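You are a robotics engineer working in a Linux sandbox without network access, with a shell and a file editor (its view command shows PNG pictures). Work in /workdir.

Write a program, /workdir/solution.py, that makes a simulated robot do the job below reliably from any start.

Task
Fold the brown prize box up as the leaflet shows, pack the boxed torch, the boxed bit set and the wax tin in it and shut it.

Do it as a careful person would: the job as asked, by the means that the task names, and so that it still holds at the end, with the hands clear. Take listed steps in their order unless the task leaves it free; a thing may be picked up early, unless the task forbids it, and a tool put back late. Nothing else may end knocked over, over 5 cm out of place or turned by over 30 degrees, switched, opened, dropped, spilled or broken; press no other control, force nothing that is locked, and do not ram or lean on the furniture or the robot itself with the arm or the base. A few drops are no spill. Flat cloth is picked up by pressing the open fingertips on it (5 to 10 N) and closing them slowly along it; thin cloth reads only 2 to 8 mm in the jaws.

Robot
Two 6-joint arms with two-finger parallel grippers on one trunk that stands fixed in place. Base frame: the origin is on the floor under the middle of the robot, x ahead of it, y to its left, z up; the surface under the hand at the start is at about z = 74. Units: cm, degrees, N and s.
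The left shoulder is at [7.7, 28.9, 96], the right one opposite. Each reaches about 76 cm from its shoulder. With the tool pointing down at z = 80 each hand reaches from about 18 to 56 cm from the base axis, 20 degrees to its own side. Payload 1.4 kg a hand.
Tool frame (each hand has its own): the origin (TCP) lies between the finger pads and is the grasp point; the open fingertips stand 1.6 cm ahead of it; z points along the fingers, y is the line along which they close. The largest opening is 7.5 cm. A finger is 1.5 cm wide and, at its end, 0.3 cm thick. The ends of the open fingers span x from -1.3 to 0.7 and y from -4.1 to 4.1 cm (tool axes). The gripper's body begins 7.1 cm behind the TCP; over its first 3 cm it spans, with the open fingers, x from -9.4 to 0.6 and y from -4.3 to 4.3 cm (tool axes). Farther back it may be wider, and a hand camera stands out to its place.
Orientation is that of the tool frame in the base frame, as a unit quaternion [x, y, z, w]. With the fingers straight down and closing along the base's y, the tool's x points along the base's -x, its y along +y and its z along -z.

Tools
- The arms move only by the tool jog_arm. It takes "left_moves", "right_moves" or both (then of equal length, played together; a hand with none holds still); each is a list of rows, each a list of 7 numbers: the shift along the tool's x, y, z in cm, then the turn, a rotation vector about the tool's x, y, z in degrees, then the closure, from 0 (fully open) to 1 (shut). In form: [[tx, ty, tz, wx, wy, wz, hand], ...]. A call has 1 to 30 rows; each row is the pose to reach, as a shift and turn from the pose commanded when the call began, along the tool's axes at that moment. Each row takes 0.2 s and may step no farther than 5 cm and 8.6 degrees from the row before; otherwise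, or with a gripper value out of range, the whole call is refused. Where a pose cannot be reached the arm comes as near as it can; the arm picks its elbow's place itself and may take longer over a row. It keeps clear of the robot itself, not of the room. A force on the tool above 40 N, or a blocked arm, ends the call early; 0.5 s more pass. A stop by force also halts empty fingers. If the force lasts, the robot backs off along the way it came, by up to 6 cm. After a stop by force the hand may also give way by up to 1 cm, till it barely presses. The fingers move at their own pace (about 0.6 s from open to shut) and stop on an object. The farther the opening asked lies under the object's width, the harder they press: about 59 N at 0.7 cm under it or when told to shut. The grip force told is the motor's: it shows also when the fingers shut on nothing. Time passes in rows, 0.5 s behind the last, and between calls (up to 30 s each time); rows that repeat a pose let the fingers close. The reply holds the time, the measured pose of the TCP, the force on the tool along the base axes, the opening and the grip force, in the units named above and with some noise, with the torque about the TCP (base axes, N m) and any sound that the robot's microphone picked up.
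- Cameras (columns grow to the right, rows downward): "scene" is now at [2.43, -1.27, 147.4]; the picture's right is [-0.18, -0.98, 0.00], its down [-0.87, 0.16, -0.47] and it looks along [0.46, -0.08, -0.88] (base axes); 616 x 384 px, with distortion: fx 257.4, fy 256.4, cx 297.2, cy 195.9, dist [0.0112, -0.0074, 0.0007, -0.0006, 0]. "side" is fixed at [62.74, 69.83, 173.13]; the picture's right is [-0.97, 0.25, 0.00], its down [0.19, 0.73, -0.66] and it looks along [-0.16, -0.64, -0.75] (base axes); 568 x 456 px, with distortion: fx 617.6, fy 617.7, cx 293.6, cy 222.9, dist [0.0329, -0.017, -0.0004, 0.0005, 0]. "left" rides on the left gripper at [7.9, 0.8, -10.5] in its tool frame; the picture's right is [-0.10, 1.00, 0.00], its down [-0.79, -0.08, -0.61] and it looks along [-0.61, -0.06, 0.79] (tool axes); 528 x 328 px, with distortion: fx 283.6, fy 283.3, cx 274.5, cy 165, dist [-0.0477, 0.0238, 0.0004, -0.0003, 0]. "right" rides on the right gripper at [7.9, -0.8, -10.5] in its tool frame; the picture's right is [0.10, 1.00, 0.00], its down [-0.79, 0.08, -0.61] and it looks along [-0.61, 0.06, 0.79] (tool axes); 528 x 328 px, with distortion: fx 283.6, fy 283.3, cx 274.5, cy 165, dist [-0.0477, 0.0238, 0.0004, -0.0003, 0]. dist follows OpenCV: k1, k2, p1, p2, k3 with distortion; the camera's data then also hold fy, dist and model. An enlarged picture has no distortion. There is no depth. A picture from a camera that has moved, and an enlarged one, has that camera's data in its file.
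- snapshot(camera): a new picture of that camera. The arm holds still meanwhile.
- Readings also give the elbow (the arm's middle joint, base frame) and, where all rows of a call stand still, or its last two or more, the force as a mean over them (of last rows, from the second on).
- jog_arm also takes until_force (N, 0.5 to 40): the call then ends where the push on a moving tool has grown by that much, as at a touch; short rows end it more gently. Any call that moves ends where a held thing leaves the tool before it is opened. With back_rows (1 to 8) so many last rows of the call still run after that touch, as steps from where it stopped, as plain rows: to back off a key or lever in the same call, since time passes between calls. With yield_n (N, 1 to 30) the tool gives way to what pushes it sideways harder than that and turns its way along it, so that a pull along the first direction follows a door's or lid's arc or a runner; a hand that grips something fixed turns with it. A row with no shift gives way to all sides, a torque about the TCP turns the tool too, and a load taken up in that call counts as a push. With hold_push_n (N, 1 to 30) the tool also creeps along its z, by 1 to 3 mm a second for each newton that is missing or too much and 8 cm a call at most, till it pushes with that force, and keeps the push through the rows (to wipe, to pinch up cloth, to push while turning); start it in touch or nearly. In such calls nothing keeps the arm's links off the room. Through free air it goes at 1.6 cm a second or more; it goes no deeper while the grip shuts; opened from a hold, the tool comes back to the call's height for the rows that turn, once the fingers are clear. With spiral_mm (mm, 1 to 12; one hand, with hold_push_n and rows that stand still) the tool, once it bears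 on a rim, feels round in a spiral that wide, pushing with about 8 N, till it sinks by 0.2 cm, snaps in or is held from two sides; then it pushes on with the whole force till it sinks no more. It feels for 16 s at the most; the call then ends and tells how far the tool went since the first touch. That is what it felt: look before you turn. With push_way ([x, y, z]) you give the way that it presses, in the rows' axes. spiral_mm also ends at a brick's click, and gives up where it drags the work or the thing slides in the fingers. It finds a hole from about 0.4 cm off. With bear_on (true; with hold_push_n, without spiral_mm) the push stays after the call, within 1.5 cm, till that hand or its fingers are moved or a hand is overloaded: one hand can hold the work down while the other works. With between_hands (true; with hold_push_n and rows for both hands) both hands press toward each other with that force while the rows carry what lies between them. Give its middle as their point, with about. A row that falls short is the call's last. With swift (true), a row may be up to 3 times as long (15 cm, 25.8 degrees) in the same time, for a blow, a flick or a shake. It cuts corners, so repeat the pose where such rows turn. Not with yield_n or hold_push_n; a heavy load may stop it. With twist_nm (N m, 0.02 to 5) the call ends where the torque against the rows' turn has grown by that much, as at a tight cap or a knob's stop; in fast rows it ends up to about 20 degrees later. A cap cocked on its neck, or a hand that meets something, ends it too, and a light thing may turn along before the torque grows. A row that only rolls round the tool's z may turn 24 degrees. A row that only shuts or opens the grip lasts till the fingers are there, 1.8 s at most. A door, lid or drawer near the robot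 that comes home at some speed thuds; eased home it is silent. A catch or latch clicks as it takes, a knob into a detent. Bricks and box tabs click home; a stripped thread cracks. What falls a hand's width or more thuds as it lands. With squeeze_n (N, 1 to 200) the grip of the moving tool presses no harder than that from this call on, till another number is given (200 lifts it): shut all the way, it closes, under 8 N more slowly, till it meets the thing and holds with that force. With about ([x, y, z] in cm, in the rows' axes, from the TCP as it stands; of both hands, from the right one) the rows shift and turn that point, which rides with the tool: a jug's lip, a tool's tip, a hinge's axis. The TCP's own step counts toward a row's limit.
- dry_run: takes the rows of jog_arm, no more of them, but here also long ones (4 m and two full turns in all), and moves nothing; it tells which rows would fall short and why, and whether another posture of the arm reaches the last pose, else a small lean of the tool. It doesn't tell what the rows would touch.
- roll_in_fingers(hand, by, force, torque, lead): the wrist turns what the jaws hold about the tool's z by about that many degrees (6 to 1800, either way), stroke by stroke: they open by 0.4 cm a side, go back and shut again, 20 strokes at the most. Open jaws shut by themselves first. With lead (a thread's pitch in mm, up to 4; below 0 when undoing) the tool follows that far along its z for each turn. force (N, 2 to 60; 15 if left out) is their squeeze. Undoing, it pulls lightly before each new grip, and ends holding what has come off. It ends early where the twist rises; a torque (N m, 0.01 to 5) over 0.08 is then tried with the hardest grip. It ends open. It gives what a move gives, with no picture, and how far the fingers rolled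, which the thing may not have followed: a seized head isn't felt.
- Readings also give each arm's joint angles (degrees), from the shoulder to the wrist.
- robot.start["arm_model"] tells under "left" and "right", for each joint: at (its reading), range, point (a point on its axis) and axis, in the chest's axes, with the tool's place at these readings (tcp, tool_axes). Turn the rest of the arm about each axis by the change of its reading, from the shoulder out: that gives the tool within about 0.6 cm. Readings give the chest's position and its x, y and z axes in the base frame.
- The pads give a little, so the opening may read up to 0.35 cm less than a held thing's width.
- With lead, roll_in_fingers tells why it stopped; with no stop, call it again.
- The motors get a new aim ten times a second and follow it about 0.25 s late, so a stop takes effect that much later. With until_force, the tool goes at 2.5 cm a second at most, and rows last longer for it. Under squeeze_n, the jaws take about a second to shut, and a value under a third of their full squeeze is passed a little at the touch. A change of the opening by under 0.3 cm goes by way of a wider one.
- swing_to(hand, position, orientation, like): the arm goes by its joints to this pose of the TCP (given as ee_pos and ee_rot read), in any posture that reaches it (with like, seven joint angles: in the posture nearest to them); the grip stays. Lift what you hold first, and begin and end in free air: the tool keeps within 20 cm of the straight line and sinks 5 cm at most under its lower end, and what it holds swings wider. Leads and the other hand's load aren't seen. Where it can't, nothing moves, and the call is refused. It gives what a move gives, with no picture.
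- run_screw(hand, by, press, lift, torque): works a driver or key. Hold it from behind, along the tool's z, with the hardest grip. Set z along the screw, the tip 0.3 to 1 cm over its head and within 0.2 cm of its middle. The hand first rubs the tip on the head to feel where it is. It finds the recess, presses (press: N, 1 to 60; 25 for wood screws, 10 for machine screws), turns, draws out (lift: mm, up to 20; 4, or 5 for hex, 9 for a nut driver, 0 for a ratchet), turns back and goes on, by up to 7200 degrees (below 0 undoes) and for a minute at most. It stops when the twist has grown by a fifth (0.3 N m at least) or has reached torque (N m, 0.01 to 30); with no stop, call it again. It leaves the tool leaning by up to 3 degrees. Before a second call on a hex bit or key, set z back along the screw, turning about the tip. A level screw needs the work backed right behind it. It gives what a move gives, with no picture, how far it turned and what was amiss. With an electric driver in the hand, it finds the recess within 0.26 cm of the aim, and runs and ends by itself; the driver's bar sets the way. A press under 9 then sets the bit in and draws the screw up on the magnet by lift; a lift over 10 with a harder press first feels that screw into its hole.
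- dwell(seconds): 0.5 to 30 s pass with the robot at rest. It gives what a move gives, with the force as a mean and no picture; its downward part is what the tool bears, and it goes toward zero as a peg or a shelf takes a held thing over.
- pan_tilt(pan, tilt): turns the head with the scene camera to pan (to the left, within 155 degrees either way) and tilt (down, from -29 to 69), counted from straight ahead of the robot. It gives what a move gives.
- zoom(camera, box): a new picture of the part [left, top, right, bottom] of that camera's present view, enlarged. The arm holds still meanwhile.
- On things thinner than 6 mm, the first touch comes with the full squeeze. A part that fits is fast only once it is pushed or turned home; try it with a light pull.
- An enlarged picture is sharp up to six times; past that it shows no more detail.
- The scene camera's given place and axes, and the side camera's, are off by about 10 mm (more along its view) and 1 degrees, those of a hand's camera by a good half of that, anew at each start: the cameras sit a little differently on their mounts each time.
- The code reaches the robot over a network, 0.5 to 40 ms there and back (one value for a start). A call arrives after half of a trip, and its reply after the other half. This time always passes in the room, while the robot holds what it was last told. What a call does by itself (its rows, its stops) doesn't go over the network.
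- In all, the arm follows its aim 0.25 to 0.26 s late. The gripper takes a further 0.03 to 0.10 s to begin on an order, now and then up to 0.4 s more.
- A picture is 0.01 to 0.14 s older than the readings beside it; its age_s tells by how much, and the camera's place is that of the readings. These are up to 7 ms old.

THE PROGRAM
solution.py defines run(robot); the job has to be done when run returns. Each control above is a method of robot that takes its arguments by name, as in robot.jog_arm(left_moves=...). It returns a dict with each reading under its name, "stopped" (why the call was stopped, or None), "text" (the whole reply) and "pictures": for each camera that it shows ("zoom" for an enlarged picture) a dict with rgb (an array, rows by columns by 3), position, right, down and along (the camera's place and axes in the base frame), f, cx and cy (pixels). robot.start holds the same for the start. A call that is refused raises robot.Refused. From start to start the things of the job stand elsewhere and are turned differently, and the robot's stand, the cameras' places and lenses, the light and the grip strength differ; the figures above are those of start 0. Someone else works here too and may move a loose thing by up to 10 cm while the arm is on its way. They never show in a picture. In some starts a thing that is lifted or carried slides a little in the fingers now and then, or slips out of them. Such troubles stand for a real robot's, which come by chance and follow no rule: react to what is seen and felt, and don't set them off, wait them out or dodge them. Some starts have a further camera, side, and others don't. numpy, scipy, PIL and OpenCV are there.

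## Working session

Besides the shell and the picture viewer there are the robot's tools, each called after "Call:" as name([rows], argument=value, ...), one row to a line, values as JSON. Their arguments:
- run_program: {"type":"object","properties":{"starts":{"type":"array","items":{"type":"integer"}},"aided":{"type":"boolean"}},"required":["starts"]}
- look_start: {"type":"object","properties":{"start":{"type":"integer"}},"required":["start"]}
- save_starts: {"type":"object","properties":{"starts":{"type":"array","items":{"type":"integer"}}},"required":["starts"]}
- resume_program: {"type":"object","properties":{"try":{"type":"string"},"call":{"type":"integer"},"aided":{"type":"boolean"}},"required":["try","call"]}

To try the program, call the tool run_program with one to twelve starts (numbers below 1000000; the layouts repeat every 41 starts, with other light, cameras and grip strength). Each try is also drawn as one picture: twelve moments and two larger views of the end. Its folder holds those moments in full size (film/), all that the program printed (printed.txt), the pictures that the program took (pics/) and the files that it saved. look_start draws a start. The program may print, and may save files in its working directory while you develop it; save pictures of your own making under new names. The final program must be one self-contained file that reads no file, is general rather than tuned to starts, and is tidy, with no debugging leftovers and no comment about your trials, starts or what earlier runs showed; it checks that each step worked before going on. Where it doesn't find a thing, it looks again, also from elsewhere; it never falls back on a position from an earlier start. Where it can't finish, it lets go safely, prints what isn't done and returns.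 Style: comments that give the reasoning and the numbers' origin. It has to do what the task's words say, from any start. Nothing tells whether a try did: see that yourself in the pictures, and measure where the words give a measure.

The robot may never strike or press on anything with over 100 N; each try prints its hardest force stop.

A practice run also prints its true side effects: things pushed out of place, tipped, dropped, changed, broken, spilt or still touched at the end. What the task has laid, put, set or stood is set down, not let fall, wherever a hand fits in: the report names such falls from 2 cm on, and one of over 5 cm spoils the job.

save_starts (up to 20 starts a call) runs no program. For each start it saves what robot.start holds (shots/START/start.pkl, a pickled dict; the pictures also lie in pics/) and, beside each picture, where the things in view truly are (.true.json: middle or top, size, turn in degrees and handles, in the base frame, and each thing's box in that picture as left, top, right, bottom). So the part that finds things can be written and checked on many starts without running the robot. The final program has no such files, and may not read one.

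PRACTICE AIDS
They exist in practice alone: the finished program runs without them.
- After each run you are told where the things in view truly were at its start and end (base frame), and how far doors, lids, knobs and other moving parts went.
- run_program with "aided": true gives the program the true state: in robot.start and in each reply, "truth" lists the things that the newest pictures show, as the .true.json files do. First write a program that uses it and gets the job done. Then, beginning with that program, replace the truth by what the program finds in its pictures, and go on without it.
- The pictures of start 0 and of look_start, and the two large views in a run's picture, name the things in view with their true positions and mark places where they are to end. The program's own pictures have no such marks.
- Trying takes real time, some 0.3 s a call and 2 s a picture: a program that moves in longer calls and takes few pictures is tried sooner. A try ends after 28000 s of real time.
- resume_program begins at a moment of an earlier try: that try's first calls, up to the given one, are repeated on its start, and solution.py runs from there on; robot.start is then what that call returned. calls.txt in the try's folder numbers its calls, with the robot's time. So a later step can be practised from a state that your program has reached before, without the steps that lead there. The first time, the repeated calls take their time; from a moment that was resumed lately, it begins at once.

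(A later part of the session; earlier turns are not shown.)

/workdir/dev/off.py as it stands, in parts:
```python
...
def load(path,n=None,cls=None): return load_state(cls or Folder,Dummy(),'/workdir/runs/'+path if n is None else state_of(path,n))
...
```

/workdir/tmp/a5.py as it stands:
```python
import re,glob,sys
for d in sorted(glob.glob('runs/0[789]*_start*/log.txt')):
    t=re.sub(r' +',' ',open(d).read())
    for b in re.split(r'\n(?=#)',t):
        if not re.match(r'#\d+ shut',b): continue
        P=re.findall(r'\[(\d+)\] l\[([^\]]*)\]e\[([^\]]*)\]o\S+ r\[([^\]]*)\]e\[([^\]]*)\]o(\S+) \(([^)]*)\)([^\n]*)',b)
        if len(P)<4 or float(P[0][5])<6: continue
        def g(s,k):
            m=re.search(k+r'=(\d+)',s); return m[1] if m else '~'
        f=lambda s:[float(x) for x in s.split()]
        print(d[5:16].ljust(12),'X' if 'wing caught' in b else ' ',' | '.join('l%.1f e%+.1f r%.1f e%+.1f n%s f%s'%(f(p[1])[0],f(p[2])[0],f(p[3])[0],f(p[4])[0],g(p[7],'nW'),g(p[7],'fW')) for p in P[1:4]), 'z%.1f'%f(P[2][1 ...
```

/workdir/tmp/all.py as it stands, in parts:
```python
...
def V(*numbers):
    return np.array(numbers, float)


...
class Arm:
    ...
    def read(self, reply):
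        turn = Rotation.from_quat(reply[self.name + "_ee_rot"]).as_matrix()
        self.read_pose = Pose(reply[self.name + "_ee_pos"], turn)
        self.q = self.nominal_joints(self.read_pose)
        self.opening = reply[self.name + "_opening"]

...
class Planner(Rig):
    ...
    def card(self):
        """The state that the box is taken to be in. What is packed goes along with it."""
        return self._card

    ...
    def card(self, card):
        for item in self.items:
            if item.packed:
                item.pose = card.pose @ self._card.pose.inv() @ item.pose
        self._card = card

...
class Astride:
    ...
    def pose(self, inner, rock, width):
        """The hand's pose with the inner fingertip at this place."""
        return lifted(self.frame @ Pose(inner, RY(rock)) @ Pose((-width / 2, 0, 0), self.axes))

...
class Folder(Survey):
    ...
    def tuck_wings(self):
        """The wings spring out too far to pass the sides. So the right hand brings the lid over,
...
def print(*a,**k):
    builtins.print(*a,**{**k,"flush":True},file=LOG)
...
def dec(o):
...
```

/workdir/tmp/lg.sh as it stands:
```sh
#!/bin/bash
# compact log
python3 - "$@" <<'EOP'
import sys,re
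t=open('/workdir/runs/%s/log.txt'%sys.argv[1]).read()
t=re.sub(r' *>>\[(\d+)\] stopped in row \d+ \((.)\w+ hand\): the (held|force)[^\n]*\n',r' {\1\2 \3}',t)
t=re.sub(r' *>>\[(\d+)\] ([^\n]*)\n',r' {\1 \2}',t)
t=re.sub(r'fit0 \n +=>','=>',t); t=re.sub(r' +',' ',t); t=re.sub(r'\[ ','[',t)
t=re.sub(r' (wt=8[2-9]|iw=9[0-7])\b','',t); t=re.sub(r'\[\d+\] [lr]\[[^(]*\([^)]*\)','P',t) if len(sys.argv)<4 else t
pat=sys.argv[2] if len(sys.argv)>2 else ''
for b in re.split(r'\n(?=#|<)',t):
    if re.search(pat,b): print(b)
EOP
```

```bash
cd /workdir && sed -i "s|    t=open(d).read()|    t=re.sub(r' +',' ',open(d).read())|; s|0\[89\]\*|0[789]*|" tmp/a5.py && python tmp/a5.py
```

```text
080_start19    l9.3 e-0.1 r-6.4 e-0.3 n~ f~ | l8.6 e-0.2 r-5.8 e-0.0 n91 f92 | l8.5 e-0.3 r-5.8 e-0.0 n93 f93 z8.1
080_start58    l9.3 e+0.0 r-6.5 e-0.4 n~ f78 | l8.5 e-0.4 r-6.2 e-0.4 n79 f95 | l9.8 e+0.9 r-4.7 e+1.1 n84 f91 z7.9
081_start58    l9.1 e-0.1 r-6.5 e-0.3 n~ f~ | l8.4 e-0.2 r-6.2 e-0.8 n87 f93 | l8.4 e-0.2 r-5.9 e-0.4 n90 f95 z8.2
082_start2/    l9.3 e+0.0 r-6.5 e-0.4 n77 f77 | l8.6 e-0.2 r-6.0 e-0.6 n93 f96 | l8.7 e-0.1 r-5.7 e-0.2 n96 f94 z8.3
082_start7/    l9.3 e+0.0 r-6.5 e-0.3 n~ f~ | l8.7 e-0.1 r-6.2 e-0.7 n85 f95 | l8.7 e-0.1 r-5.9 e-0.4 n88 f94 z8.0
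083_start5/    l9.6 e-0.0 r-6.4 e-0.3 n72 f~ | l8.9 e-0.1 r-6.0 e-0.6 n92 f90 | l8.8 e-0.1 r-5.8 e-0.3 n93 f90 z8.1
083_start6/    l9.3 e-0.0 r-6.6 e-0.4 n71 f78 | l8.6 e-0.1 r-6.0 e-0.6 n87 f97 | l8.7 e-0.1 r-5.8 e-0.3 n89 f95 z8.3
083_start8/    l9.4 e+0.0 r-6.4 e-0.3 n~ f~ | l8.8 e+0.1 r-5.9 e-0.5 n88 f95 | l8.7 e-0.1 r-5.8 e-0.3 n90 f96 z8.3
086_start11    l9.3 e-0.0 r-6.5 e-0.4 n~ f77 | l8.5 e-0.2 r-6.0 e-0.6 n89 f96 | l8.7 e-0.1 r-5.7 e-0.2 n91 f94 z8.1
086_start12    l9.4 e+0.0 r-6.4 e-0.3 n~ f~ | l8.7 e-0.1 r-5.8 e-0.4 n88 f95 | l8.6 e-0.2 r-5.6 e-0.1 n92 f94 z8.1
086_start13    l9.4 e+0.1 r-6.6 e-0.3 n~ f~ | l9.0 e+0.1 r-6.0 e-0.6 n86 f92 | l8.9 e-0.0 r-5.9 e-0.4 n86 f92 z8.1
086_start14    l9.3 e-0.1 r-6.5 e-0.3 n~ f~ | l8.8 e+0.0 r-5.8 e-0.4 n94 f94 | l8.6 e-0.2 r-5.7 e-0.2 n94 f95 z8.2
086_start15    l9.3 e+0.0 r-6.4 e-0.3 n~ f~ | l8.9 e+0.1 r-5.8 e-0.3 n91 f94 | l8.7 e-0.0 r-5.7 e-0.2 n92 f96 z8.3
086_start16    l9.3 e-0.0 r-6.3 e-0.3 n~ f78 | l8.5 e-0.3 r-5.8 e-0.4 n95 f96 | l8.8 e-0.1 r-5.4 e+0.1 n96 f93 z8.1
086_start18    l9.4 e-0.1 r-6.4 e-0.2 n71 f79 | l8.7 e-0.1 r-6.0 e-0.5 n87 f92 | l8.8 e-0.1 r-5.6 e-0.1 n91 f91 z7.9
086_start41    l9.3 e+0.0 r-6.5 e-0.4 n71 f78 | l8.6 e-0.2 r-6.0 e-0.5 n90 f97 | l8.6 e-0.2 r-5.8 e-0.3 n92 f95 z8.1
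087_start20    l9.6 e-0.1 r-6.4 e-0.3 n71 f~ | l8.9 e-0.1 r-5.9 e-0.4 n90 f92 | l8.8 e-0.1 r-5.7 e-0.2 n91 f91 z8.0
087_start23    l9.4 e+0.0 r-6.3 e-0.2 n~ f~ | l8.9 e+0.1 r-5.8 e-0.3 n89 f93 | l8.9 e+0.0 r-5.6 e-0.1 n94 f92 z8.2
087_start24    l9.3 e-0.0 r-6.4 e-0.3 n~ f~ | l8.7 e-0.1 r-5.9 e-0.5 n86 f96 | l8.7 e-0.1 r-5.7 e-0.2 n90 f94 z8.1
087_start25    l9.4 e-0.0 r-6.4 e-0.3 n~ f~ | l8.7 e-0.0 r-5.9 e-0.4 n89 f95 | l8.7 e-0.1 r-5.7 e-0.2 n90 f94 z8.1
087_start26    l9.4 e+0.0 r-6.4 e-0.3 n~ f~ | l8.8 e-0.0 r-5.6 e-0.1 n103 f93 | l8.6 e-0.2 r-5.5 e-0.0 n103 f95 z8.3
087_start27    l9.4 e+0.0 r-6.3 e-0.2 n~ f77 | l8.8 e-0.5 r-5.9 e-0.4 n99 f82 | l8.8 e-0.3 r-5.6 e-0.1 n100 f87 z8.0
090_start22    l9.4 e+0.0 r-6.7 e-0.5 n~ f~ | l8.8 e+0.1 r-5.8 e-0.4 n89 f95 | l8.7 e-0.1 r-5.7 e-0.2 n90 f96 z8.2
092_start22  X l9.5 e+0.2 r-6.6 e-0.3 n~ f~ | l9.1 e+0.2 r-6.0 e-0.6 n79 f94 | l10.4 e+1.6 r-4.6 e+0.9 n80 f87 z8.1
093_start22    l9.6 e+0.2 r-6.6 e-0.3 n~ f~ | l8.8 e+0.0 r-5.8 e-0.3 n87 f96 | l9.0 e+0.2 r-5.2 e+0.3 n94 f93 z8.4
094_start22    l9.5 e+0.2 r-6.7 e-0.3 n~ f80 | l8.5 e-0.3 r-5.7 e-0.2 n97 f98 | l8.6 e-0.2 r-5.3 e+0.2 n100 f95 z8.2
096_start11    l9.4 e+0.1 r-6.5 e-0.4 n~ f~ | l8.8 e+0.1 r-5.8 e-0.4 n85 f95 | l8.8 e-0.0 r-5.6 e-0.1 n90 f93 z8.1
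096_start17    l9.3 e+0.0 r-6.5 e-0.3 n~ f78 | l8.4 e-0.3 r-5.9 e-0.5 n98 f96 | l8.7 e-0.1 r-5.4 e+0.1 n99 f94 z7.9
096_start63    l9.5 e+0.1 r-6.6 e-0.5 n~ f~ | l8.8 e+0.0 r-5.8 e-0.4 n85 f96 | l8.8 e-0.0 r-5.7 e-0.1 n89 f94 z8.2
096_start69    l9.8 e+0.1 r-6.6 e-0.4 n67 f79 | l8.8 e-0.5 r-5.8 e-0.4 n94 f104 | l8.8 e-0.5 r-5.1 e+0.5 n98 f118 z7.9
096_start70    l9.5 e-0.0 r-6.5 e-0.3 n66 f~ | l8.9 e-0.0 r-5.9 e-0.5 n87 f92 | l8.9 e-0.0 r-5.6 e-0.1 n92 f91 z8.1
097_start10    l9.3 e+0.0 r-6.6 e-0.5 n~ f78 | l8.5 e-0.3 r-6.0 e-0.6 n95 f97 | l8.5 e-0.3 r-5.9 e-0.3 n97 f96 z8.1
097_start11    l9.5 e+0.0 r-6.5 e-0.3 n~ f~ | l9.0 e+0.0 r-5.9 e-0.4 n88 f90 | l9.0 e+0.1 r-5.5 e-0.0 n93 f90 z7.9
097_start43  X l9.4 e+0.1 r-6.3 e-0.2 n~ f~ | l9.0 e-0.3 r-5.9 e-0.5 n94 f80 | l10.5 e+1.3 r-4.3 e+1.2 n103 f82 z8.1
097_start43    l9.4 e+0.0 r-6.5 e-0.5 n77 f~ | l8.7 e-0.2 r-6.0 e-0.6 n93 f89 | l8.9 e-0.1 r-5.6 e-0.1 n98 f88 z8.1
097_start44    l9.3 e-0.1 r-6.4 e-0.3 n71 f~ | l8.8 e+0.0 r-5.9 e-0.4 n90 f93 | l8.8 e-0.1 r-5.7 e-0.2 n91 f92 z8.1
097_start48    l9.5 e+0.1 r-6.6 e-0.4 n~ f~ | l8.7 e-0.0 r-5.7 e-0.3 n93 f97 | l8.7 e-0.1 r-5.5 e-0.0 n95 f95 z8.2
097_start53    l9.4 e+0.1 r-6.5 e-0.3 n71 f78 | l8.6 e-0.2 r-6.0 e-0.5 n90 f95 | l8.8 e-0.1 r-5.6 e-0.1 n93 f92 z7.9
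097_start59    l9.4 e+0.0 r-6.4 e-0.3 n~ f~ | l8.9 e-0.4 r-6.0 e-0.6 n90 f82 | l8.9 e-0.3 r-5.8 e-0.3 n92 f86 z8.0
097_start66    l9.4 e-0.0 r-6.5 e-0.3 n~ f78 | l8.8 e-0.0 r-5.9 e-0.5 n91 f94 | l8.7 e-0.1 r-5.7 e-0.2 n93 f93 z8.0
097_start67  X l9.0 e-0.1 r-6.3 e-0.2 n76 f~ | l8.6 e-0.6 r-5.8 e-0.3 n98 f81 | l10.1 e+1.0 r-4.3 e+1.2 n104 f80 z8.3
097_start67  X l9.5 e-0.1 r-6.6 e-0.5 n77 f77 | l9.2 e-0.6 r-5.9 e-0.5 n96 f77 | l10.5 e+1.2 r-4.4 e+1.1 n103 f76 z8.2
097_start67    l9.4 e+0.1 r-6.7 e-0.6 n~ f77 | l8.9 e-0.4 r-5.9 e-0.4 n96 f~ | l8.8 e-0.3 r-5.7 e-0.1 n99 f87 z8.2
097_start91    l9.3 e-0.0 r-6.3 e-0.3 n~ f~ | l8.6 e-0.1 r-5.8 e-0.3 n98 f97 | l8.4 e-0.3 r-5.7 e-0.2 n99 f99 z8.1
```

```bash
cd /workdir && cat src/60_plan.py; cat tmp/a2.py
```

```text
# ------------------------------------------------------------------ choosing how to reach

HOLD_FORCE = V(0, 0, -16)         # a crease resists with 3 to 5 N; this pins the box against that
TABLE_FRICTION = 0.7              # of card on the table top
SINK = 0.35             # a pressing hand aims this much too low, so that it has landed before it pushes
# Places for a pinning finger that keep it clear of the raised walls.
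FLOOR_SPOTS = np.array([(x, y, CARD) for x in (-4.5, 0, 4.5) for y in (-4, 3)])


def finger_edges(opening):
    """Points on the outer edges of both fingers, about the fingertips."""
    back = np.arange(0, 7.7, 0.1)
    thick = opening / 2 + np.interp(back, (0, 3, 7.7), (0.15, 0.75, 2.4))
    return np.vstack([np.c_[x, side * thick, -back] for x in (0.55 + 0 * back, -0.55 - back) for side in (-1, 1)])


def lifted(pose):
    """A pose raised so that the lower corner of the fingertips comes where their middle was."""
    return pose.shifted(V(0, 0, 0.55 * abs(pose.R[2, 0])))


def up(place, height):
    return stop(place[0].shifted(V(0, 0, height)), place[1])


def landing(place):
    """Stops that bring the fingers down on a place softly."""
    return [up(place, height) for height in (1.4, 0.7, 0.3, 0, 0)]


def apart(a, b):
    """The least distance between two sets of balls."""
    return (cdist(a[:, :3], b[:, :3]) - a[:, 3:] - b[:, 3]).min()


def cart_gap(arm, q, opening):
    """How far a posture is from being refused for nearing the robot's cart (fitted to dry runs).
    The robot judges this without the calibration."""
    x, _, z, radius = arm_balls(arm, q, opening, 0 * arm.errors).T
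    return (np.hypot(np.maximum(x - 15.4, 0), np.maximum(z - 83.6, 0)) - radius).min() - 2


def elbow_room(gap):
    """The score for arms that come this near each other."""
    return np.where(gap > ARM_GAP, (gap - ARM_GAP) / 3, -np.inf)


class NoRoom(Trouble):
    """The arms can't do a step where the box now lies."""


class Stroke:
    """One way for a hand to do something: its stops, the box's state at each, and a rating.
    The other hand is at work beside it for the first `shared` stops."""

    def __init__(self, hand, stops, cards, cost=0.0, detail=None, shared=None):
        self.hand, self.stops, self.cards, self.cost, self.detail = hand, stops, cards, cost, detail
        self.shared = shared or len(stops)
        self.score, self.balls, self.joints, self.touched = 1 - cost, None, [], ()

    def add_cost(self, extra):
        self.cost, self.score = self.cost + extra, self.score - extra


def holding_down(hand, cards, poses, opening, force, cost):
    """The stroke that comes down on the box, presses on it through these poses, and rises again."""
    drag = -force[2] * TABLE_FRICTION * unit(poses[-1].p - poses[0].p)
    stops = [stop(lifted(pose), opening, force + drag * (k > 0)) for k, pose in enumerate(poses)]
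    return Stroke(hand, [up(stops[0], 6), *stops, up(stops[-1], 6)], [cards[0], *cards, cards[0]], cost)


def allowed(strokes, touched):
    """Let the fingers touch these things in these strokes."""
    for stroke in strokes:
        stroke.touched = touched
    return strokes


class Planner(Rig):
    """Chooses strokes that the arms can do, and ways to them."""

    def __init__(self, robot):
        super().__init__(robot)
        self.items, self._card = [], None
        self.leaflet, self.table_edge, self.wall, self.clutter = None, None, None, None
        self.chance = np.random.default_rng(0)
        self.variety = 0.0          # chance costs make a further try at a step differ from the last
        self.demand = 0             # rather than do with a lower score than this, the box is moved

    @property
    def card(self):
        """The state that the box is taken to be in. What is packed goes along with it."""
        return self._card

    @card.setter
    def card(self, card):
        for item in self.items:
            if item.packed:
                item.pose = card.pose @ self._card.pose.inv() @ item.pose
        self._card = card

    def along_table(self, points):
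        """How far to the left these points lie, measured along the table's front edge."""
        return (self.table_edge.inv() @ points)[..., 1]

    def inside_edge(self, points):
        """How far behind that edge they lie."""
        return (self.table_edge.inv() @ points)[..., 0]

    def room_gap(self, balls):
        """The least distance of these balls to the robot's mounting plate, to the leaflet, which leans
        back by about 25 degrees, to the right-hand limit, and to low things left of the items."""
        (x, _, z), local = balls[:, :3].T, self.leaflet.inv() @ balls[:, :3]
        y = self.along_table(balls[:, :3])
        plate = np.hypot(np.maximum(x - 11.5, 0), np.maximum(z - 97, 0))
        leaflet = np.maximum(0.4 * local[:, 2] - local[:, 0], local[:, 1])
        clutter = np.maximum(self.clutter - y, z - TABLE - 4)
        return (np.min([plate, leaflet, y - self.wall, clutter], 0) - balls[:, 3]).min()

    def vary(self, strokes):
        for stroke, extra in zip(strokes, self.chance.uniform(0, self.variety, len(strokes))):
            stroke.add_cost(extra)

    def gaps(self, balls, card, touched=()):
        """From each ball to the nearest panel or item, other than those named."""
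        gaps = card.distance(balls[:, :3], [name for name in PANELS if name not in touched])
        for item in self.items:
            if item.name not in touched:
                gaps = np.minimum(gaps, item.distance(balls[:, :3]))
        return gaps - balls[:, 3]

    def rate(self, stroke):
        """Score a stroke: 1 less its cost if it has room everywhere. Only the fingers may come
        near the things that it names as touched."""
        arm, count = self.arms[stroke.hand], len(stroke.stops)
        stroke.score, joints, score, swept = -np.inf, [], 1.0, []
        for pose, _, push in stroke.stops:
            q = arm.joints_for(pose)
            score = min(score, (min(arm.margin(q), arm.margin(q + arm.strain(q, push))) - 2) / 6)
            if score < 0 or not arm.errors.any():           # an arm does no work before it is calibrated
                return
            joints.append(q)
        wrist, widest = np.array(joints)[:, 3:], max(place[1] for place in stroke.stops)
        for k in np.unique(np.r_[1, stroke.shared - 1, np.linspace(0, count - 1, 7).astype(int),
                                 wrist.argmin(0), wrist.argmax(0)]):
            q, card, (_, opening, push) = joints[k], stroke.cards[k], stroke.stops[k]
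            balls, strained = arm_balls(arm, q, opening), q + arm.strain(q, push)
            body = balls[FINGER_BALLS:]
            score = min(score, self.gaps(balls, card, stroke.touched).min() / 0.6, self.gaps(body, card).min() / 1.2,
                        (body[:, 2] - body[:, 3] - TABLE - 2).min() / 1.2, self.room_gap(balls) / 1.5,
                        cart_gap(arm, strained, widest) / 0.5)
            if score < 0:
                return
            if k < stroke.shared:
                swept.append(balls)
                stroke.joints.append(strained)
        stroke.score, stroke.balls = score - stroke.cost, np.unique(np.vstack(swept), axis=0)

    def attitudes(self, hand, place):
        """Hand axes worth trying at a place, each with a small cost for leaning."""
        arm = self.arms[hand]
        bearing = atan2(*(arm.foot - place)[1::-1])
        leans = [(0, 0), *product((18, 36, 50), (-80, -40, 0, 40, 80))]
        for (lean, toward), facing in product(leans, range(-100, 101, 25)):
            R = RZ(bearing) @ tool(facing, lean, toward)
            if arm.margin(arm.joints_for(Pose(place, R))) > 4:
                yield R, lean / 300

    def holds(self, hand, cards, spots, force=HOLD_FORCE):
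        """Ways to press shut fingers on one of these spots while the box goes through these states."""
        strokes = []
        for spot in spots:
            places = [card.pose @ spot - V(0, 0, SINK) for card in cards]
            if self.inside_edge(V(*places)).min() < 1.5:
                continue
            for R, cost in self.attitudes(hand, places[0] + V(0, 0, 6)):
                strokes.append(holding_down(hand, cards, [Pose(place, R) for place in places], 0, force, cost))
        touched = [name for name in PANELS if cards[0].distance(cards[0].pose @ spots, [name]).min() < 0.6]
        return allowed(strokes, touched)

    def refused(self, *strokes):
        """Those of these strokes, done one after the other, that the robot's own collision check would stop."""
        aims, rows = {stroke.hand: self.arms[stroke.hand].aim for stroke in strokes}, []
        for stroke in strokes:
            for q in [*np.linspace(aims[stroke.hand], stroke.joints[0], 4)[1:-1], *stroke.joints[:13]]:
                aims[stroke.hand] = q
                rows.append(dict(aims))
        stopped = self.dry_run(rows)
        return [stroke for stroke in strokes if stroke.hand in stopped]

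    def best_alone(self, strokes):
        """The stroke with the best score. Rating only lowers a score, so few need to be rated."""
        self.vary(strokes)
        while strokes and (stroke := max(strokes, key=lambda stroke: stroke.score)).score > self.demand:
            if stroke.balls is None:
                self.rate(stroke)
            elif self.refused(stroke):
                stroke.score = -np.inf
            else:
                self.noted((stroke.score, stroke))
                return stroke
        raise NoRoom("no hand can get there")

    def best_pair(self, strokes, holds):
        """The stroke and hold with the best score that have room beside each other."""
        self.vary(strokes + holds)
        standing = np.array([arm_balls(arm := self.arms[hold.hand], arm.joints_for(hold.stops[1][0]), 0) for hold in holds])
        hands = np.array([hold.hand for hold in holds])
        room = np.full((len(strokes), len(holds)), np.inf)
        while room.size:
            scores = np.minimum(np.add.outer(*([way.score for way in ways] for ways in (strokes, holds))) - 1, room)
            row, column = np.unravel_index(scores.argmax(), scores.shape)
            stroke, hold = strokes[row], holds[column]
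            if scores.max() <= self.demand:
                break
            if stroke.balls is None:
                self.rate(stroke)
            elif room[row, column] == np.inf:
                mates = standing[hands != stroke.hand, FINGER_BALLS - 3:]
                gaps = cdist(mates[..., :3].reshape(-1, 3), stroke.balls[:, :3]) - stroke.balls[:, 3]
                room[row] = -np.inf
                room[row, hands != stroke.hand] = elbow_room((gaps.min(1).reshape(mates.shape[:2]) - mates[..., 3]).min(1))
            elif hold.balls is None:
                self.rate(hold)
            elif (exact := elbow_room(apart(stroke.balls, hold.balls))) < scores.max():
                room[row, column] = exact
            elif refused := self.refused(hold, stroke):
                refused[0].score = -np.inf
            else:
                self.noted((scores.max(), stroke, hold))
                return stroke, hold
        raise NoRoom("the hands have no room to work together")

    def pin(self, *holds):
        self.run({hold.hand: self.line(hold.hand, [*landing(hold.stops[1]), hold.stops[1]], 8) for hold in holds})

    def unpin(self, *holds):
        self.run({hold.hand: self.line(hold.hand, [up(hold.stops[-2], 0), hold.stops[-1]]) for hold in holds})

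    def route(self, hand, place, mate_joints):
        """A path through free air to a stop, round whatever is in the way."""
        arm = self.arms[hand]
        opening = max(place[1], arm.asked_opening)
        mate = arm_balls(self.arms[other(hand)], mate_joints, FULL_OPENING)

        def room(q):
            balls = arm_balls(arm, q, opening)
            return min(self.gaps(balls, self.card).min(), (balls[:, 2] - balls[:, 3]).min() - TABLE - 4,
                       self.room_gap(balls), cart_gap(arm, q, opening) + 1, apart(balls, mate) - ARM_GAP + 1,
                       joint_margin(q))

        start, end = arm.aim, arm.joints_for(place[0])
        needed = min(2.0, room(start) - 0.3, room(end) - 0.3)
        chance, vias = np.random.default_rng(0), []
        for attempt in range(300):
            path = self.through(hand, vias + [end], place[1])
            if all(room(q) > needed - attempt / 150 for q, *_ in path):
                return path
            shares = sorted(chance.uniform(0, 1, 1 + attempt % 2))
            pull = chance.uniform(0.1, min(1, 0.3 + attempt / 20), 6)
            vias = [(1 - pull) * (start + share * (end - start)) + pull * arm.parked for share in shares]
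        raise Trouble("there is no free way for the %s hand" % hand)

    def travel(self, places):
        """Bring hands to their stops, together if they keep clear of each other that way."""
        joints, paths = {hand: arm.q for hand, arm in self.arms.items()}, {}
        for hand, place in places.items():
            paths[hand] = self.route(hand, place, joints[other(hand)])
            joints[hand] = paths[hand][-1][0]
        if len(paths) == 2 and all(apart(*(arm_balls(self.arms[hand], *aims[hand][:2]) for hand in HANDS)) > ARM_GAP + 1
                                   for aims in in_step(paths)):
            return self.run(paths)
        for hand, path in paths.items():
            self.run({hand: path})

    def rest(self, *hands):
        """Park these hands. If they are stopped on the way, they go on from where they have got to."""
        for _ in range(4):
            for arm in map(self.arms.get, hands):
                arm.trim = np.zeros(6)
                arm.lost |= abs(arm.q - arm.aim).max() > 2.5        # more than friction accounts for
                if self.realign(arm.name):
                    arm.resync()
            away = {hand: stop(arm.tip_at(arm.parked), arm.asked_opening) for hand, arm in self.arms.items()
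                    if hand in hands and abs(arm.aim - arm.parked).max() > 3}
            if not away:
                return
            with suppress(Trouble):
                self.travel(away)
        raise Trouble("the hands could not be taken away")
import sys;sys.path.insert(0,'/workdir/dev')
from vw import *
import time
class J(Logged,Job):
    def dry_run(s,rows): return []
for f in sorted(glob.glob('runs/09[06]_*/log.txt')+glob.glob('runs/08[5-8]_*/log.txt')):
    run=f.split('/')[1]; ns=re.findall(r'#(\d+) roll front',open(f).read())
    if not ns: continue
    S=pickle.load(open(f'runs/{run}/states.pkl','rb'))
    for n in ns[:2]:
        j=object.__new__(J); j.__dict__.update(dec(S[int(n)]['state'])); j.rehearsing=True
        print(run,n,end=' ')
        try: j.front_stroke()
        except Ready: print()
        except Trouble as e: print('NOROOM')
```

```bash
cd /workdir && cat dev/vw.py | head -30; sed -n '/def approach/,/^    def [a-z_]*(self.*):$/p' src/65_survey.py; cat > tmp/a6.py <<'E'
import sys;sys.path.insert(0,'/workdir/dev')
from vw import *
import time
class J(Logged,Job):
    def dry_run(s,rows): return []
    def noted(s,x): s.got.append(x)
for f in sorted(glob.glob('runs/09[0-7]_*/log.txt')+glob.glob('runs/08[2-8]_*/log.txt'))[int(sys.argv[1])::2]:
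    run=f.split('/')[1]; ns=re.findall(r'#(\d+) shut',open(f).read())
    if not ns: continue
    S=pickle.load(open(f'runs/{run}/states.pkl','rb'))
    for n in ns[:1]:
        j=object.__new__(J); j.__dict__.update(dec(S[int(n)]['state'])); j.rehearsing=True; j.got=[]
        try: j.tuck_wings()
        except Ready:
            sc,g,p=j.got[0]
            so=[np.linalg.norm(pl[0].p-c.frame['far wing']@V(-2,0,0)) for pl,c in zip(p.stops[2:],p.cards[2:])]
            R=j.card.pose.R.T@p.stops[0][0].R
            builtins.print(run,n,np.round(j.card.pose.p[:2],1),round(j.card.pose.yaw),'sc %.2f g %.2f p %.2f'%(sc,g.score,p.score),np.round(so,2),np.round(R[:,2],2),np.round(R[:,0],2),g.detail)
        except Trouble as e: builtins.print(run,'NOROOM')
E
(OMP_NUM_THREADS=1 timeout 500 python tmp/a6.py 0 > tmp/o0.txt &  OMP_NUM_THREADS=1 timeout 500 python tmp/a6.py 1 > tmp/o1.txt; wait); sort tmp/o0.txt tmp/o1.txt | sed 's/  */ /g'
```

```text
import sys;sys.path.insert(0,'/workdir/dev')
from off import *
def vw(run,n):
    d=pickle.load(open(f'/workdir/runs/{run}/view_{n:04d}.pkl','rb'))
    return View(dict(rgb=d['rgb'],f=d['focal'][0],fy=d['focal'][1],cx=d['centre'][0]+.5,cy=d['centre'][1]+.5,dist=d['dist']),Pose(d['p'],d['R']),[PLATE]*(d['cam']=='scene'))
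def st(run,n): return dec(pickle.load(open(f'/workdir/runs/{run}/states.pkl','rb'))[n]['state'])
def show(run,n,m):
    v=vw(run,n); s=st(run,m); M=BoxMatch(v,s['_card'].pose.p,s['table_edge']); mask=filled(M.brown.shape,silhouettes(v.project,s['_card']).values())
    im=v.rgb.copy(); im[(mask>0)&(M.brown<-.5)]=(255,0,0); im[(mask==0)&(M.brown>.5)]=(0,0,255); im[(mask>0)&(M.brown==0)]//=2; return im
if __name__=='__main__': save([show('095_start21',141,142),show('095_start21',70,71),show('095_start9',132,133),show('095_start9',53,53)],2,0.9,'/workdir/tmp/o.png')
    def approach(self, places):
        """Bring hands to the start of a stroke, and make sure that nobody has moved the box meanwhile."""
        if self.rehearsing:
            raise Ready
        self.travel(places)
        if self.wary:
            points, before = self.last_look
            view = self.head_view(points, LOOK_MARGIN)
            # Card on what was bare table tells. The hands' shadows are brownish too, but much fainter.
            card = (view.card_evidence() > 0.7) & (view.brown > 0.38 * before.view.smooth[..., 0])
            gained = broad_area(card & (before.brown < -0.7), 0.4, view.scale(self.card.pose.p))
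            self.note_gain(gained)
            if gained > 2:
                raise Moved("the box has been moved")
082_start2 511 [32.5 -6.8] 9 sc 0.48 g 1.00 p 0.48 [0.71 0.73 0.8 ] [-0.05 -0.59 -0.81] [-1. 0.09 -0. ] (0, -90, 0, -24)
082_start7 496 [37.3 -6.4] 14 sc 0.49 g 1.00 p 0.49 [0.71 0.72 0.79] [-0.06 -0.58 -0.81] [-0.99 0.1 -0. ] (0, -90, 0, -24)
083_start5 528 [41.4 -8.4] 9 sc 0.45 g 1.00 p 0.45 [1.01 0.92 0.91] [ 0. -0.59 -0.81] [-1. -0. -0.] (0, -90, 0, -24)
083_start6 485 [36.3 -7.2] 15 sc 0.63 g 1.00 p 0.63 [0.71 0.72 0.74] [-0.08 -0.58 -0.81] [-0.99 0.14 -0. ] (0, -90, 0, -24)
083_start8 468 [35.7 -7.1] 16 sc 0.64 g 1.00 p 0.64 [0.71 0.72 0.72] [-0.09 -0.58 -0.81] [-0.99 0.16 -0. ] (0, -90, 0, -24)
086_start11 493 [35.1 -7.1] 12 sc 0.62 g 1.00 p 0.62 [0.71 0.72 0.77] [-0.07 -0.58 -0.81] [-0.99 0.11 -0. ] (0, -90, 0, -24)
086_start12 559 [ 37.2 -10.7] 10 sc 0.52 g 0.95 p 0.56 [0.71 0.73 0.8 ] [-0.05 -0.59 -0.81] [-1. 0.09 -0. ] (0, -90, 0, -24)
086_start13 492 [39.3 -6.9] 13 sc 0.43 g 1.00 p 0.43 [0.72 0.79 0.83] [-0.04 -0.59 -0.81] [-1. 0.06 -0. ] (0, -90, 0, -24)
086_start14 470 [35.7 -7. ] 13 sc 0.62 g 1.00 p 0.62 [0.71 0.72 0.78] [-0.06 -0.58 -0.81] [-0.99 0.11 -0. ] (0, -90, 0, -24)
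086_start15 462 [36. -6.8] 14 sc 0.61 g 1.00 p 0.61 [0.71 0.72 0.76] [-0.07 -0.58 -0.81] [-0.99 0.12 -0. ] (0, -90, 0, -24)
086_start16 490 [33.3 -6.9] 8 sc 0.49 g 1.00 p 0.49 [0.71 0.76 0.82] [-0.04 -0.59 -0.81] [-1. 0.07 -0. ] (0, -90, 0, -24)
086_start18 494 [36.2 -7.3] 8 sc 0.48 g 1.00 p 0.48 [0.81 0.84 0.87] [-0.02 -0.59 -0.81] [-1. 0.04 -0. ] (0, -90, 0, -24)
086_start41 533 [36.7 -6.6] 14 sc 0.62 g 1.00 p 0.62 [0.71 0.72 0.77] [-0.07 -0.58 -0.81] [-0.99 0.12 -0. ] (0, -90, 0, -24)
087_start20 520 [41.8 -6.7] 11 sc 0.41 g 1.00 p 0.41 [0.95 0.9 0.9 ] [-0. -0.59 -0.81] [-1. 0.01 -0. ] (0, -90, 0, -24)
087_start23 478 [33.4 -6.9] 8 sc 0.33 g 0.90 p 0.43 [0.72 0.78 0.83] [-0.04 -0.59 -0.81] [-1. 0.07 -0. ] (0, -90, 10, -24)
087_start24 554 [36.2 -6.7] 13 sc 0.62 g 1.00 p 0.62 [0.71 0.72 0.77] [-0.07 -0.58 -0.81] [-0.99 0.11 -0. ] (0, -90, 0, -24)
087_start25 536 [35.1 -7.1] 12 sc 0.62 g 1.00 p 0.62 [0.71 0.72 0.79] [-0.06 -0.58 -0.81] [-0.99 0.1 -0. ] (0, -90, 0, -24)
087_start26 539 [32.9 -6.9] 13 sc 0.64 g 1.00 p 0.64 [0.71 0.72 0.73] [-0.09 -0.58 -0.81] [-0.99 0.15 -0. ] (0, -90, 0, -24)
087_start27 509 [36. -7.1] 12 sc 0.52 g 1.00 p 0.52 [0.72 1.26 1.1 ] [-0.03 -0.31 -0.95] [-0.86 0.49 -0.13] (0, -90, 0, -24)
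090_start22 524 [36.1 -7.8] 13 sc 0.63 g 1.00 p 0.63 [0.71 0.72 0.76] [-0.07 -0.58 -0.81] [-0.99 0.12 -0. ] (0, -90, 0, -24)
092_start22 5 [37. -7.4] 10 sc 0.46 g 1.00 p 0.46 [0.72 0.79 0.83] [-0.04 -0.59 -0.81] [-1. 0.06 -0. ] (0, -90, 0, -24)
093_start22 5 [37. -7.4] 10 sc 0.46 g 1.00 p 0.46 [0.72 0.79 0.83] [-0.04 -0.59 -0.81] [-1. 0.06 -0. ] (0, -90, 0, -24)
094_start22 5 [37. -7.4] 10 sc 0.45 g 1.00 p 0.45 [0.72 0.79 0.84] [-0.04 -0.59 -0.81] [-1. 0.06 -0. ] (0, -90, 0, -24)
096_start11 486 [34.9 -7.6] 10 sc 0.50 g 1.00 p 0.50 [0.71 0.74 0.81] [-0.05 -0.59 -0.81] [-1. 0.09 -0. ] (0, -90, 0, -24)
096_start17 477 [37.7 -6.9] 14 sc 0.54 g 1.00 p 0.54 [0.71 0.72 0.79] [-0.06 -0.58 -0.81] [-0.99 0.1 -0. ] (0, -90, 0, -24)
096_start63 535 [37.6 -6.7] 15 sc 0.62 g 1.00 p 0.62 [0.71 0.72 0.77] [-0.07 -0.58 -0.81] [-0.99 0.12 -0. ] (0, -90, 0, -24)
096_start69 NOROOM
096_start70 535 [40.8 -7.2] 12 sc 0.52 g 1.00 p 0.52 [0.82 0.84 0.87] [-0.02 -0.59 -0.81] [-1. 0.04 -0. ] (0, -90, 0, -24)
097_start103 618 [ 38.3 -11.6] 15 sc 0.64 g 1.00 p 0.64 [0.7 0.72 0.72] [-0.1 -0.58 -0.81] [-0.99 0.17 -0. ] (0, -90, 0, -24)
097_start111 510 [40.3 -6.8] 10 sc 0.41 g 1.00 p 0.41 [0.89 0.88 0.89] [-0.01 -0.59 -0.81] [-1. 0.01 -0. ] (0, -90, 0, -24)
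097_start43 531 [33.6 -6.9] 7 sc 0.41 g 1.00 p 0.41 [0.72 1.28 1.12] [-0.02 -0.31 -0.95] [-0.88 0.45 -0.13] (0, -90, 0, -24)
097_start44 498 [36.1 -6.5] 10 sc 0.46 g 1.00 p 0.46 [0.72 0.8 0.84] [-0.03 -0.59 -0.81] [-1. 0.05 -0. ] (0, -90, 0, -24)
097_start48 654 [35.1 -7.3] 11 sc 0.55 g 1.00 p 0.55 [0.71 0.72 0.79] [-0.06 -0.58 -0.81] [-1. 0.1 -0. ] (0, -90, 0, -24)
097_start53 574 [37.2 -8.6] 9 sc 0.54 g 1.00 p 0.54 [0.71 0.8 0.84] [-0.03 -0.59 -0.81] [-1. 0.06 -0. ] (0, -90, 0, -24)
097_start59 570 [35.2 -7. ] 10 sc 0.48 g 1.00 p 0.48 [0.72 1.27 1.11] [-0.02 -0.31 -0.95] [-0.87 0.47 -0.13] (0, -90, 0, -24)
097_start66 573 [35. -7.1] 10 sc 0.52 g 1.00 p 0.52 [0.72 0.77 0.82] [-0.04 -0.59 -0.81] [-1. 0.07 -0. ] (0, -90, 0, -24)
097_start67 532 [33.3 -7.3] 6 sc 0.40 g 0.90 p 0.50 [0.48 1.15 1.02] [-0.4 -0.43 -0.81] [ 0.48 0.65 -0.59] (0, -90, 10, -24)
097_start91 672 [ 36. -13.1] 15 sc 0.64 g 1.00 p 0.64 [0.7 0.72 0.72] [-0.13 -0.57 -0.81] [-0.97 0.22 -0. ] (0, 90, 0, -24)
```

```bash
cd /workdir && for s in 43 44 46 48 53 59 65 66 67 91 103 111; do echo "== $s"; bash tmp/lg.sh 097_start$s '(lift|bend) far side' | grep -v '^$' | cut -c1-420; done
```

```text
== 43
#135 lift far side <0.76 r[9 0]z[1 0]> | sq:1/6.9 9:20/6.8 | sq:6/6.8 14:34/6.5 | sq:14/6.6 14:34/5.2 | sq:15/5.5 14:39/4.5 => [166 323s] (34.2,-9.6,1.6) fs=13 T (34.2,-9.5,1.5) fs=17 
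#166 bend far side <0.34 r[10 0]z[1 0]> 0.2:84e0.4,-0.4 0.2:137e0.3,-0.2 => [177 350s] (33.9,-9.3,1.3) fs=80 T (33.9,-9.3,1.2) 
== 44
#143 lift far side <0.75 r[9 0]z[1 0]> | sq:0/6.9 9:20/6.7 | sq:5/6.8 14:34/6.3 | sq:15/6.7 14:44/6.0 => [169 328s] (39.1,-10.1,-5.4) fs=19 T (39.2,-10.1,-5.6) 
#169 bend far side <0.42 r[10 -2]z[1 0]> 0.42:78e0.1,-0.2 0.19:138e0.3,-0.1 => [180 360s] (39.1,-10.2,-4.7) fs=79 T (39.2,-10.2,-4.9) 
== 46
#131 lift far side <0.74 r[9 0]z[1 0]> | sq:1/6.8 9:21/6.6 | sq:6/6.5 14:21/4.0 | sq:13/5.5 14:30/3.7 | sq:12/5.6 14:31/4.0 | sq:12/5.9 14:31/4.2 => [165 308s] (39.0,-16.0,-4.4) fs=13 T (39.0,-16.0,-4.4) ns=68 
#176 bend far side <0.57 r[10 0]z[3 0]> 0.35:26e0.2,-1.2 {182 heard: thud} {182r held} {183 heard: thud}0.0:26e1.7,-1.7 fit0 
== 48
#122 lift far side <0.54 r[9 0]z[1 -2]> | sq:0/6.9 9:19/6.0 | sq:5/6.4 14:31/5.9 | sq:12/6.6 14:39/5.7 => [148 288s] (39.7,-10.2,0.2) fs=16 T (39.8,-10.2,0.0) fs=18 
#148 bend far side TROUBLE NoRoom no hand can get there
[149] (41.7,-9.6,0.4) fs=18
=> [151 288s] (39.7,-10.2,0.2) T (39.8,-10.2,0.0) fs=18 
#161 bend far side <0.23 r[10 0]z[1 -3]> 0.27:80e0.7,0.0 0.23:137e0.2,0.0 => [172 339s] (37.0,-9.7,-0.5) fs=78 T (37.1,-9.7,-0.6) 
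== 53
#153 lift far side <0.76 r[9 0]z[1 0]> | sq:0/6.9 9:21/6.7 | sq:6/6.8 14:35/6.3 | sq:15/5.1 14:36/4.1 => [179 349s] (37.4,-17.4,-2.0) fs=16 T (37.5,-17.3,-2.0) ns=80 
#189 bend far side <0.49 r[10 0]z[2 0]> 0.22:77e0.4,-0.1 0.19:137e0.3,-0.2 => [200 395s] (41.0,-17.7,-1.9) fs=78 T (41.1,-17.7,-2.5) ns=80 
== 59
#123 lift far side <0.76 r[9 0]z[1 0]> | sq:1/6.9 9:21/6.8 | sq:7/6.2 14:35/5.8 | sq:15/5.2 14:33/4.0 => [149 292s] (35.2,-12.6,0.2) fs=13 T (35.3,-12.5,-0.2) ns=80 fs=15 
#149 bend far side <0.44 r[10 -2]z[3 0]> 0.23:70e0.5,-0.2 0.2:137e0.3,-0.1 => [160 320s] (35.1,-12.7,0.7) fs=77 T (35.3,-12.7,0.4) ns=79 fs=79 
== 65
#183 lift far side <0.74 r[9 0]z[1 0]> | sq:2/6.6 9:21/6.5 | sq:7/5.9 14:33/5.4 | sq:14/6.1 14:38/4.7 | sq:15/5.4 14:35/4.0 | sq:15/4.7 14:38/4.3 => [219 416s] (39.3,-13.0,-5.4) fs=15 T (39.3,-13.0,-5.5) fs=17 
#219 bend far side <0.37 r[10 0]z[1 0]> 0.62:59e-0.3,-0.5 0.19:138e0.1,0.1 => [230 447s] (39.6,-13.0,-4.4) fs=79 T (39.7,-13.0,-4.6) 
== 66
#165 lift far side <0.76 r[9 0]z[1 0]> | sq:2/6.1 9:21/5.9 | sq:6/6.4 14:29/5.3 | sq:11/5.8 14:30/4.0 | sq:11/5.4 14:31/4.3 => [196 361s] (35.9,-17.6,1.0) fs=12 T (35.8,-17.6,1.0) fw=0 ns=79 
#206 bend far side <0.52 r[10 0]z[3 0]> 0.22:69e0.7,-0.2 0.22:144e0.0,0.1 => [217 404s] (38.1,-17.3,-0.2) fs=80 T (38.1,-17.3,-0.0) fw=0 ns=79 fs=82 ffe=-3 fbe=-4 
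== 67
#134 lift far side <0.76 r[9 0]z[1 0]> | sq:0/6.9 9:20/6.6 | sq:7/6.0 14:33/5.6 | sq:14/6.1 14:28/4.5 | sq:15/4.8 14:37/4.1 => [165 322s] (33.8,-9.6,0.5) fs=14 T (33.8,-9.6,0.5) fs=16 
#165 bend far side <0.35 r[10 0]z[1 0]> 0.19:83e0.5,-0.2 0.19:137e0.4,-0.1 => [176 349s] (33.7,-9.4,0.6) fs=80 T (33.8,-9.4,0.5) 
== 91
#207 lift far side <0.74 r[9 0]z[1 0]> | sq:0/6.8 9:20/6.7 | sq:5/6.5 14:33/6.2 | sq:12/4.7 14:24/3.8 => [233 430s] (39.2,-11.4,-12.2) fs=11 T (39.3,-11.4,-12.4) nW=1 fs=12 
#233 bend far side <0.44 r[10 0]z[2 0]> 0.0:12e0.2,-1.6 0.0:12e0.9,-1.5 => [244 459s] (36.9,-11.4,-11.0) T (37.1,-11.4,-11.5) nW=1 fs=12 
#254 lift far side <0.63 r[9 2]z[1 0]> | sq:12/6.8 14:35/5.2 | sq:16/5.8 14:35/4.2 | sq:16/5.6 14:36/3.8 => [280 520s] (38.0,-11.4,-6.1) fs=12 T (38.2,-11.4,-6.3) nW=1 fs=16 
#280 bend far side <0.32 r[10 0]z[2 0]> 0.21:77e0.5,-0.2 0.21:141e0.3,-0.1 => [291 549s] (38.0,-11.4,-5.6) fs=80 T (38.1,-11.4,-6.0) nW=1 
== 103
#205 lift far side <0.76 r[9 0]z[1 0]> | sq:1/6.8 9:20/6.7 | sq:7/6.2 14:34/5.9 | sq:14/6.5 14:43/5.8 => [231 420s] (37.5,-15.0,-13.7) fs=17 T (37.5,-15.1,-13.7) ns=78 nW=0 fs=20 
#231 bend far side <0.60 r[10 0]z[3 0]> 0.2:74e-0.0,-0.3 0.18:137e0.3,-0.2 => [242 449s] (37.5,-14.9,-13.4) fs=78 T (37.6,-15.0,-13.4) ns=78 nW=0 
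== 111
#141 lift far side <0.74 r[9 0]z[1 0]> | sq:1/6.4 9:20/6.2 | sq:6/6.5 14:29/5.0 | sq:12/5.6 14:37/5.2 | sq:16/5.7 14:32/3.8 | sq:15/5.8 14:30/3.7 => [176 336s] (39.6,-15.0,-3.5) fs=14 T (39.7,-14.9,-3.7) nbe=-1 
#176 bend far side <0.43 r[10 -2]z[2 0]> 0.22:77e0.6,-0.1 0.2:138e0.2,0.0 => [187 361s] (39.4,-14.9,-3.0) fs=77 T (39.6,-14.9,-3.4) nbe=-1 fs=79 
```

```bash
cd /workdir && for w in 'near side' 'near wing' 'far wing' 'lid flap'; do echo "== $w"; for s in 43 44 48 53 59 66 67 91 103 111; do bash tmp/lg.sh 097_start$s "lift $w" | grep '^#' | sed 's/#[0-9]* lift [a-z]* [a-z]* //; s/=>.* T ([^)]*)/ T/; s/<[0-9.]* \(.\)[^>]*>/\1/' | cut -c1-170; done; done
```

```text
== near side
r | sq:0/6.6 9:19/6.4 | sq:5/6.7 14:33/6.4 | sq:14/6.2 14:43/5.8  T 
r | sq:0/6.6 9:19/6.5 | sq:5/6.7 14:33/6.4 | sq:14/6.5 14:43/6.0  T 
r | sq:0/6.5 9:20/6.4 | sq:5/6.7 14:34/6.4 | sq:14/6.3 14:44/5.9  T 
r | sq:0/6.6 9:20/6.4 | sq:6/7.2 14:36/6.3 | sq:16/7.1 14:48/6.2  T 
r | sq:0/6.6 9:19/6.4 | sq:5/6.7 14:33/6.4 | sq:14/6.5 14:44/6.1  T 
r | sq:0/6.5 9:20/6.4 | sq:5/6.8 14:34/6.3 | sq:14/6.7 14:44/6.1  T fw=0 ns=20 
r | sq:0/6.9 9:18/6.5 | sq:4/6.5 14:32/6.2 | sq:14/5.9 14:41/5.4  T ns=18 
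r | sq:0/6.8 9:21/6.7 | sq:6/7.0 14:37/6.5 | sq:16/6.8 14:48/6.2  T nW=1 
r | sq:1/6.8 9:22/6.6 | sq:8/6.6 14:38/6.2 | sq:19/6.0 14:47/5.5 fit5 
r | sq:0/6.7 9:20/6.5 | sq:5/6.6 14:34/6.2 | sq:14/6.4 14:44/5.9  T 
== near wing
r | sq:0/6.6 9:25/6.4 | sq:9/6.7 14:46/6.1  T nbe=89 nW=22 fbe=87 
r | sq:0/7.2 9:27/6.9 | sq:10/7.1 14:49/6.4  T nbe=91 
r | sq:1/6.3 9:26/6.2 | sq:9/6.5 14:46/6.0  T nbe=92 nW=22 
r | sq:1/6.6 {371r force}9:1/4.3 | sq:1/6.5 9:24/6.0 | sq:8/6.2 14:44/5.7  T 
r | sq:0/6.8 9:25/6.5 | sq:9/6.7 14:46/6.1  T nW=22 
r | sq:0/6.4 9:26/6.2 | sq:9/6.4 14:45/5.9  T nW=21 
r | sq:0/6.5 9:25/6.3 | sq:8/6.6 14:45/6.0  T nbe=90 nW=21 fbe=89 
r | sq:1/6.2 9:5/4.3 | sq:5/6.5 9:31/6.2 | sq:13/6.5 14:50/5.9  T nbe=90 fbe=88 
r | sq:1/6.4 9:25/6.2 | sq:9/6.6 14:47/6.1  T nbe=88 
r | sq:0/7.1 9:28/6.7 | sq:11/7.2 14:51/6.4  T nbe=87 fbe=86 
== far wing
r | sq:0/6.6 9:5/4.0 | sq:7/6.0 9:31/5.8 | sq:13/6.5 14:49/5.8  T nbe=89 fbe=86 fW=23 
r | sq:0/6.9 9:24/6.2 | sq:9/6.3 14:35/4.3 | sq:17/5.7 14:49/4.7  T nbe=91 nW=72 
r | sq:1/6.3 9:25/6.2 | sq:8/6.6 14:44/5.9  T nbe=92 fW=20 
r | sq:1/6.9 9:0/5.2 | sq:1/6.7 9:1/4.2 | sq:2/5.9 9:26/5.7 | sq:9/6.0 14:36/4.7  T fW=17 
r | sq:1/6.9 9:26/6.6 | sq:10/6.5 14:41/5.3  T fW=19 
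r | sq:2/6.4 9:26/6.2 | sq:9/6.5 14:37/4.9 | sq:18/5.2 14:48/4.1 | sq:20/5.8 14:38/4.3  T fW=21 
r | sq:2/6.3 9:26/6.1 | sq:9/6.3 14:44/5.6  T nbe=90 nW=77 fbe=88 fW=20 
r | sq:1/6.6 9:7/4.5 | sq:7/6.2 9:31/6.0 | sq:14/5.5 14:38/4.2 | sq:14/5.0 14:39/4.1  T nbe=90 fbe=87 fW=16 
r | sq:1/6.8 9:26/6.6 | sq:12/5.7 14:33/4.1 | sq:16/6.0 14:42/4.1 | sq:16/5.2 14:44/4.2  T nbe=88 fW=18 
r | sq:1/6.5 9:25/6.3 | sq:9/6.5 14:44/6.0  T nbe=87 fW=21 
== lid flap
r | sq:0/6.8 9:25/6.6 | sq:8/6.7 14:45/5.8  T lf=21 nbe=89 fbe=86 
r | sq:0/6.7 9:26/6.5 | sq:9/6.6 14:46/6.0  T lf=22 nbe=91 nW=72 
r | sq:0/6.4 9:26/6.2 | sq:9/6.8 14:45/6.2  T lf=21 nbe=91 
r | sq:1/6.6 9:24/6.4 | sq:9/6.4 14:38/5.1  T lf=17 nW=71 
r | sq:17/6.5 14:55/5.5  T lf=26 nW=71 
r | sq:0/6.8 9:25/6.5 | sq:8/6.7 14:45/6.0  T lf=21 
r | sq:1/6.6 9:26/6.4 | sq:9/6.6 14:45/6.0  T fW=77 
r | sq:0/6.7 9:25/6.5 | sq:9/6.6 14:45/5.9  T nbe=90 nW=77 fbe=88 
r | sq:0/6.8 9:25/6.5 | sq:8/6.8 14:45/5.8  T lf=19 nbe=90 fbe=87 
r | sq:1/6.6 9:26/6.4 | sq:9/6.6 14:45/5.9  T nbe=88 
r | sq:1/6.7 9:24/6.5 | sq:8/6.8 14:46/6.2  T nbe=87 
```

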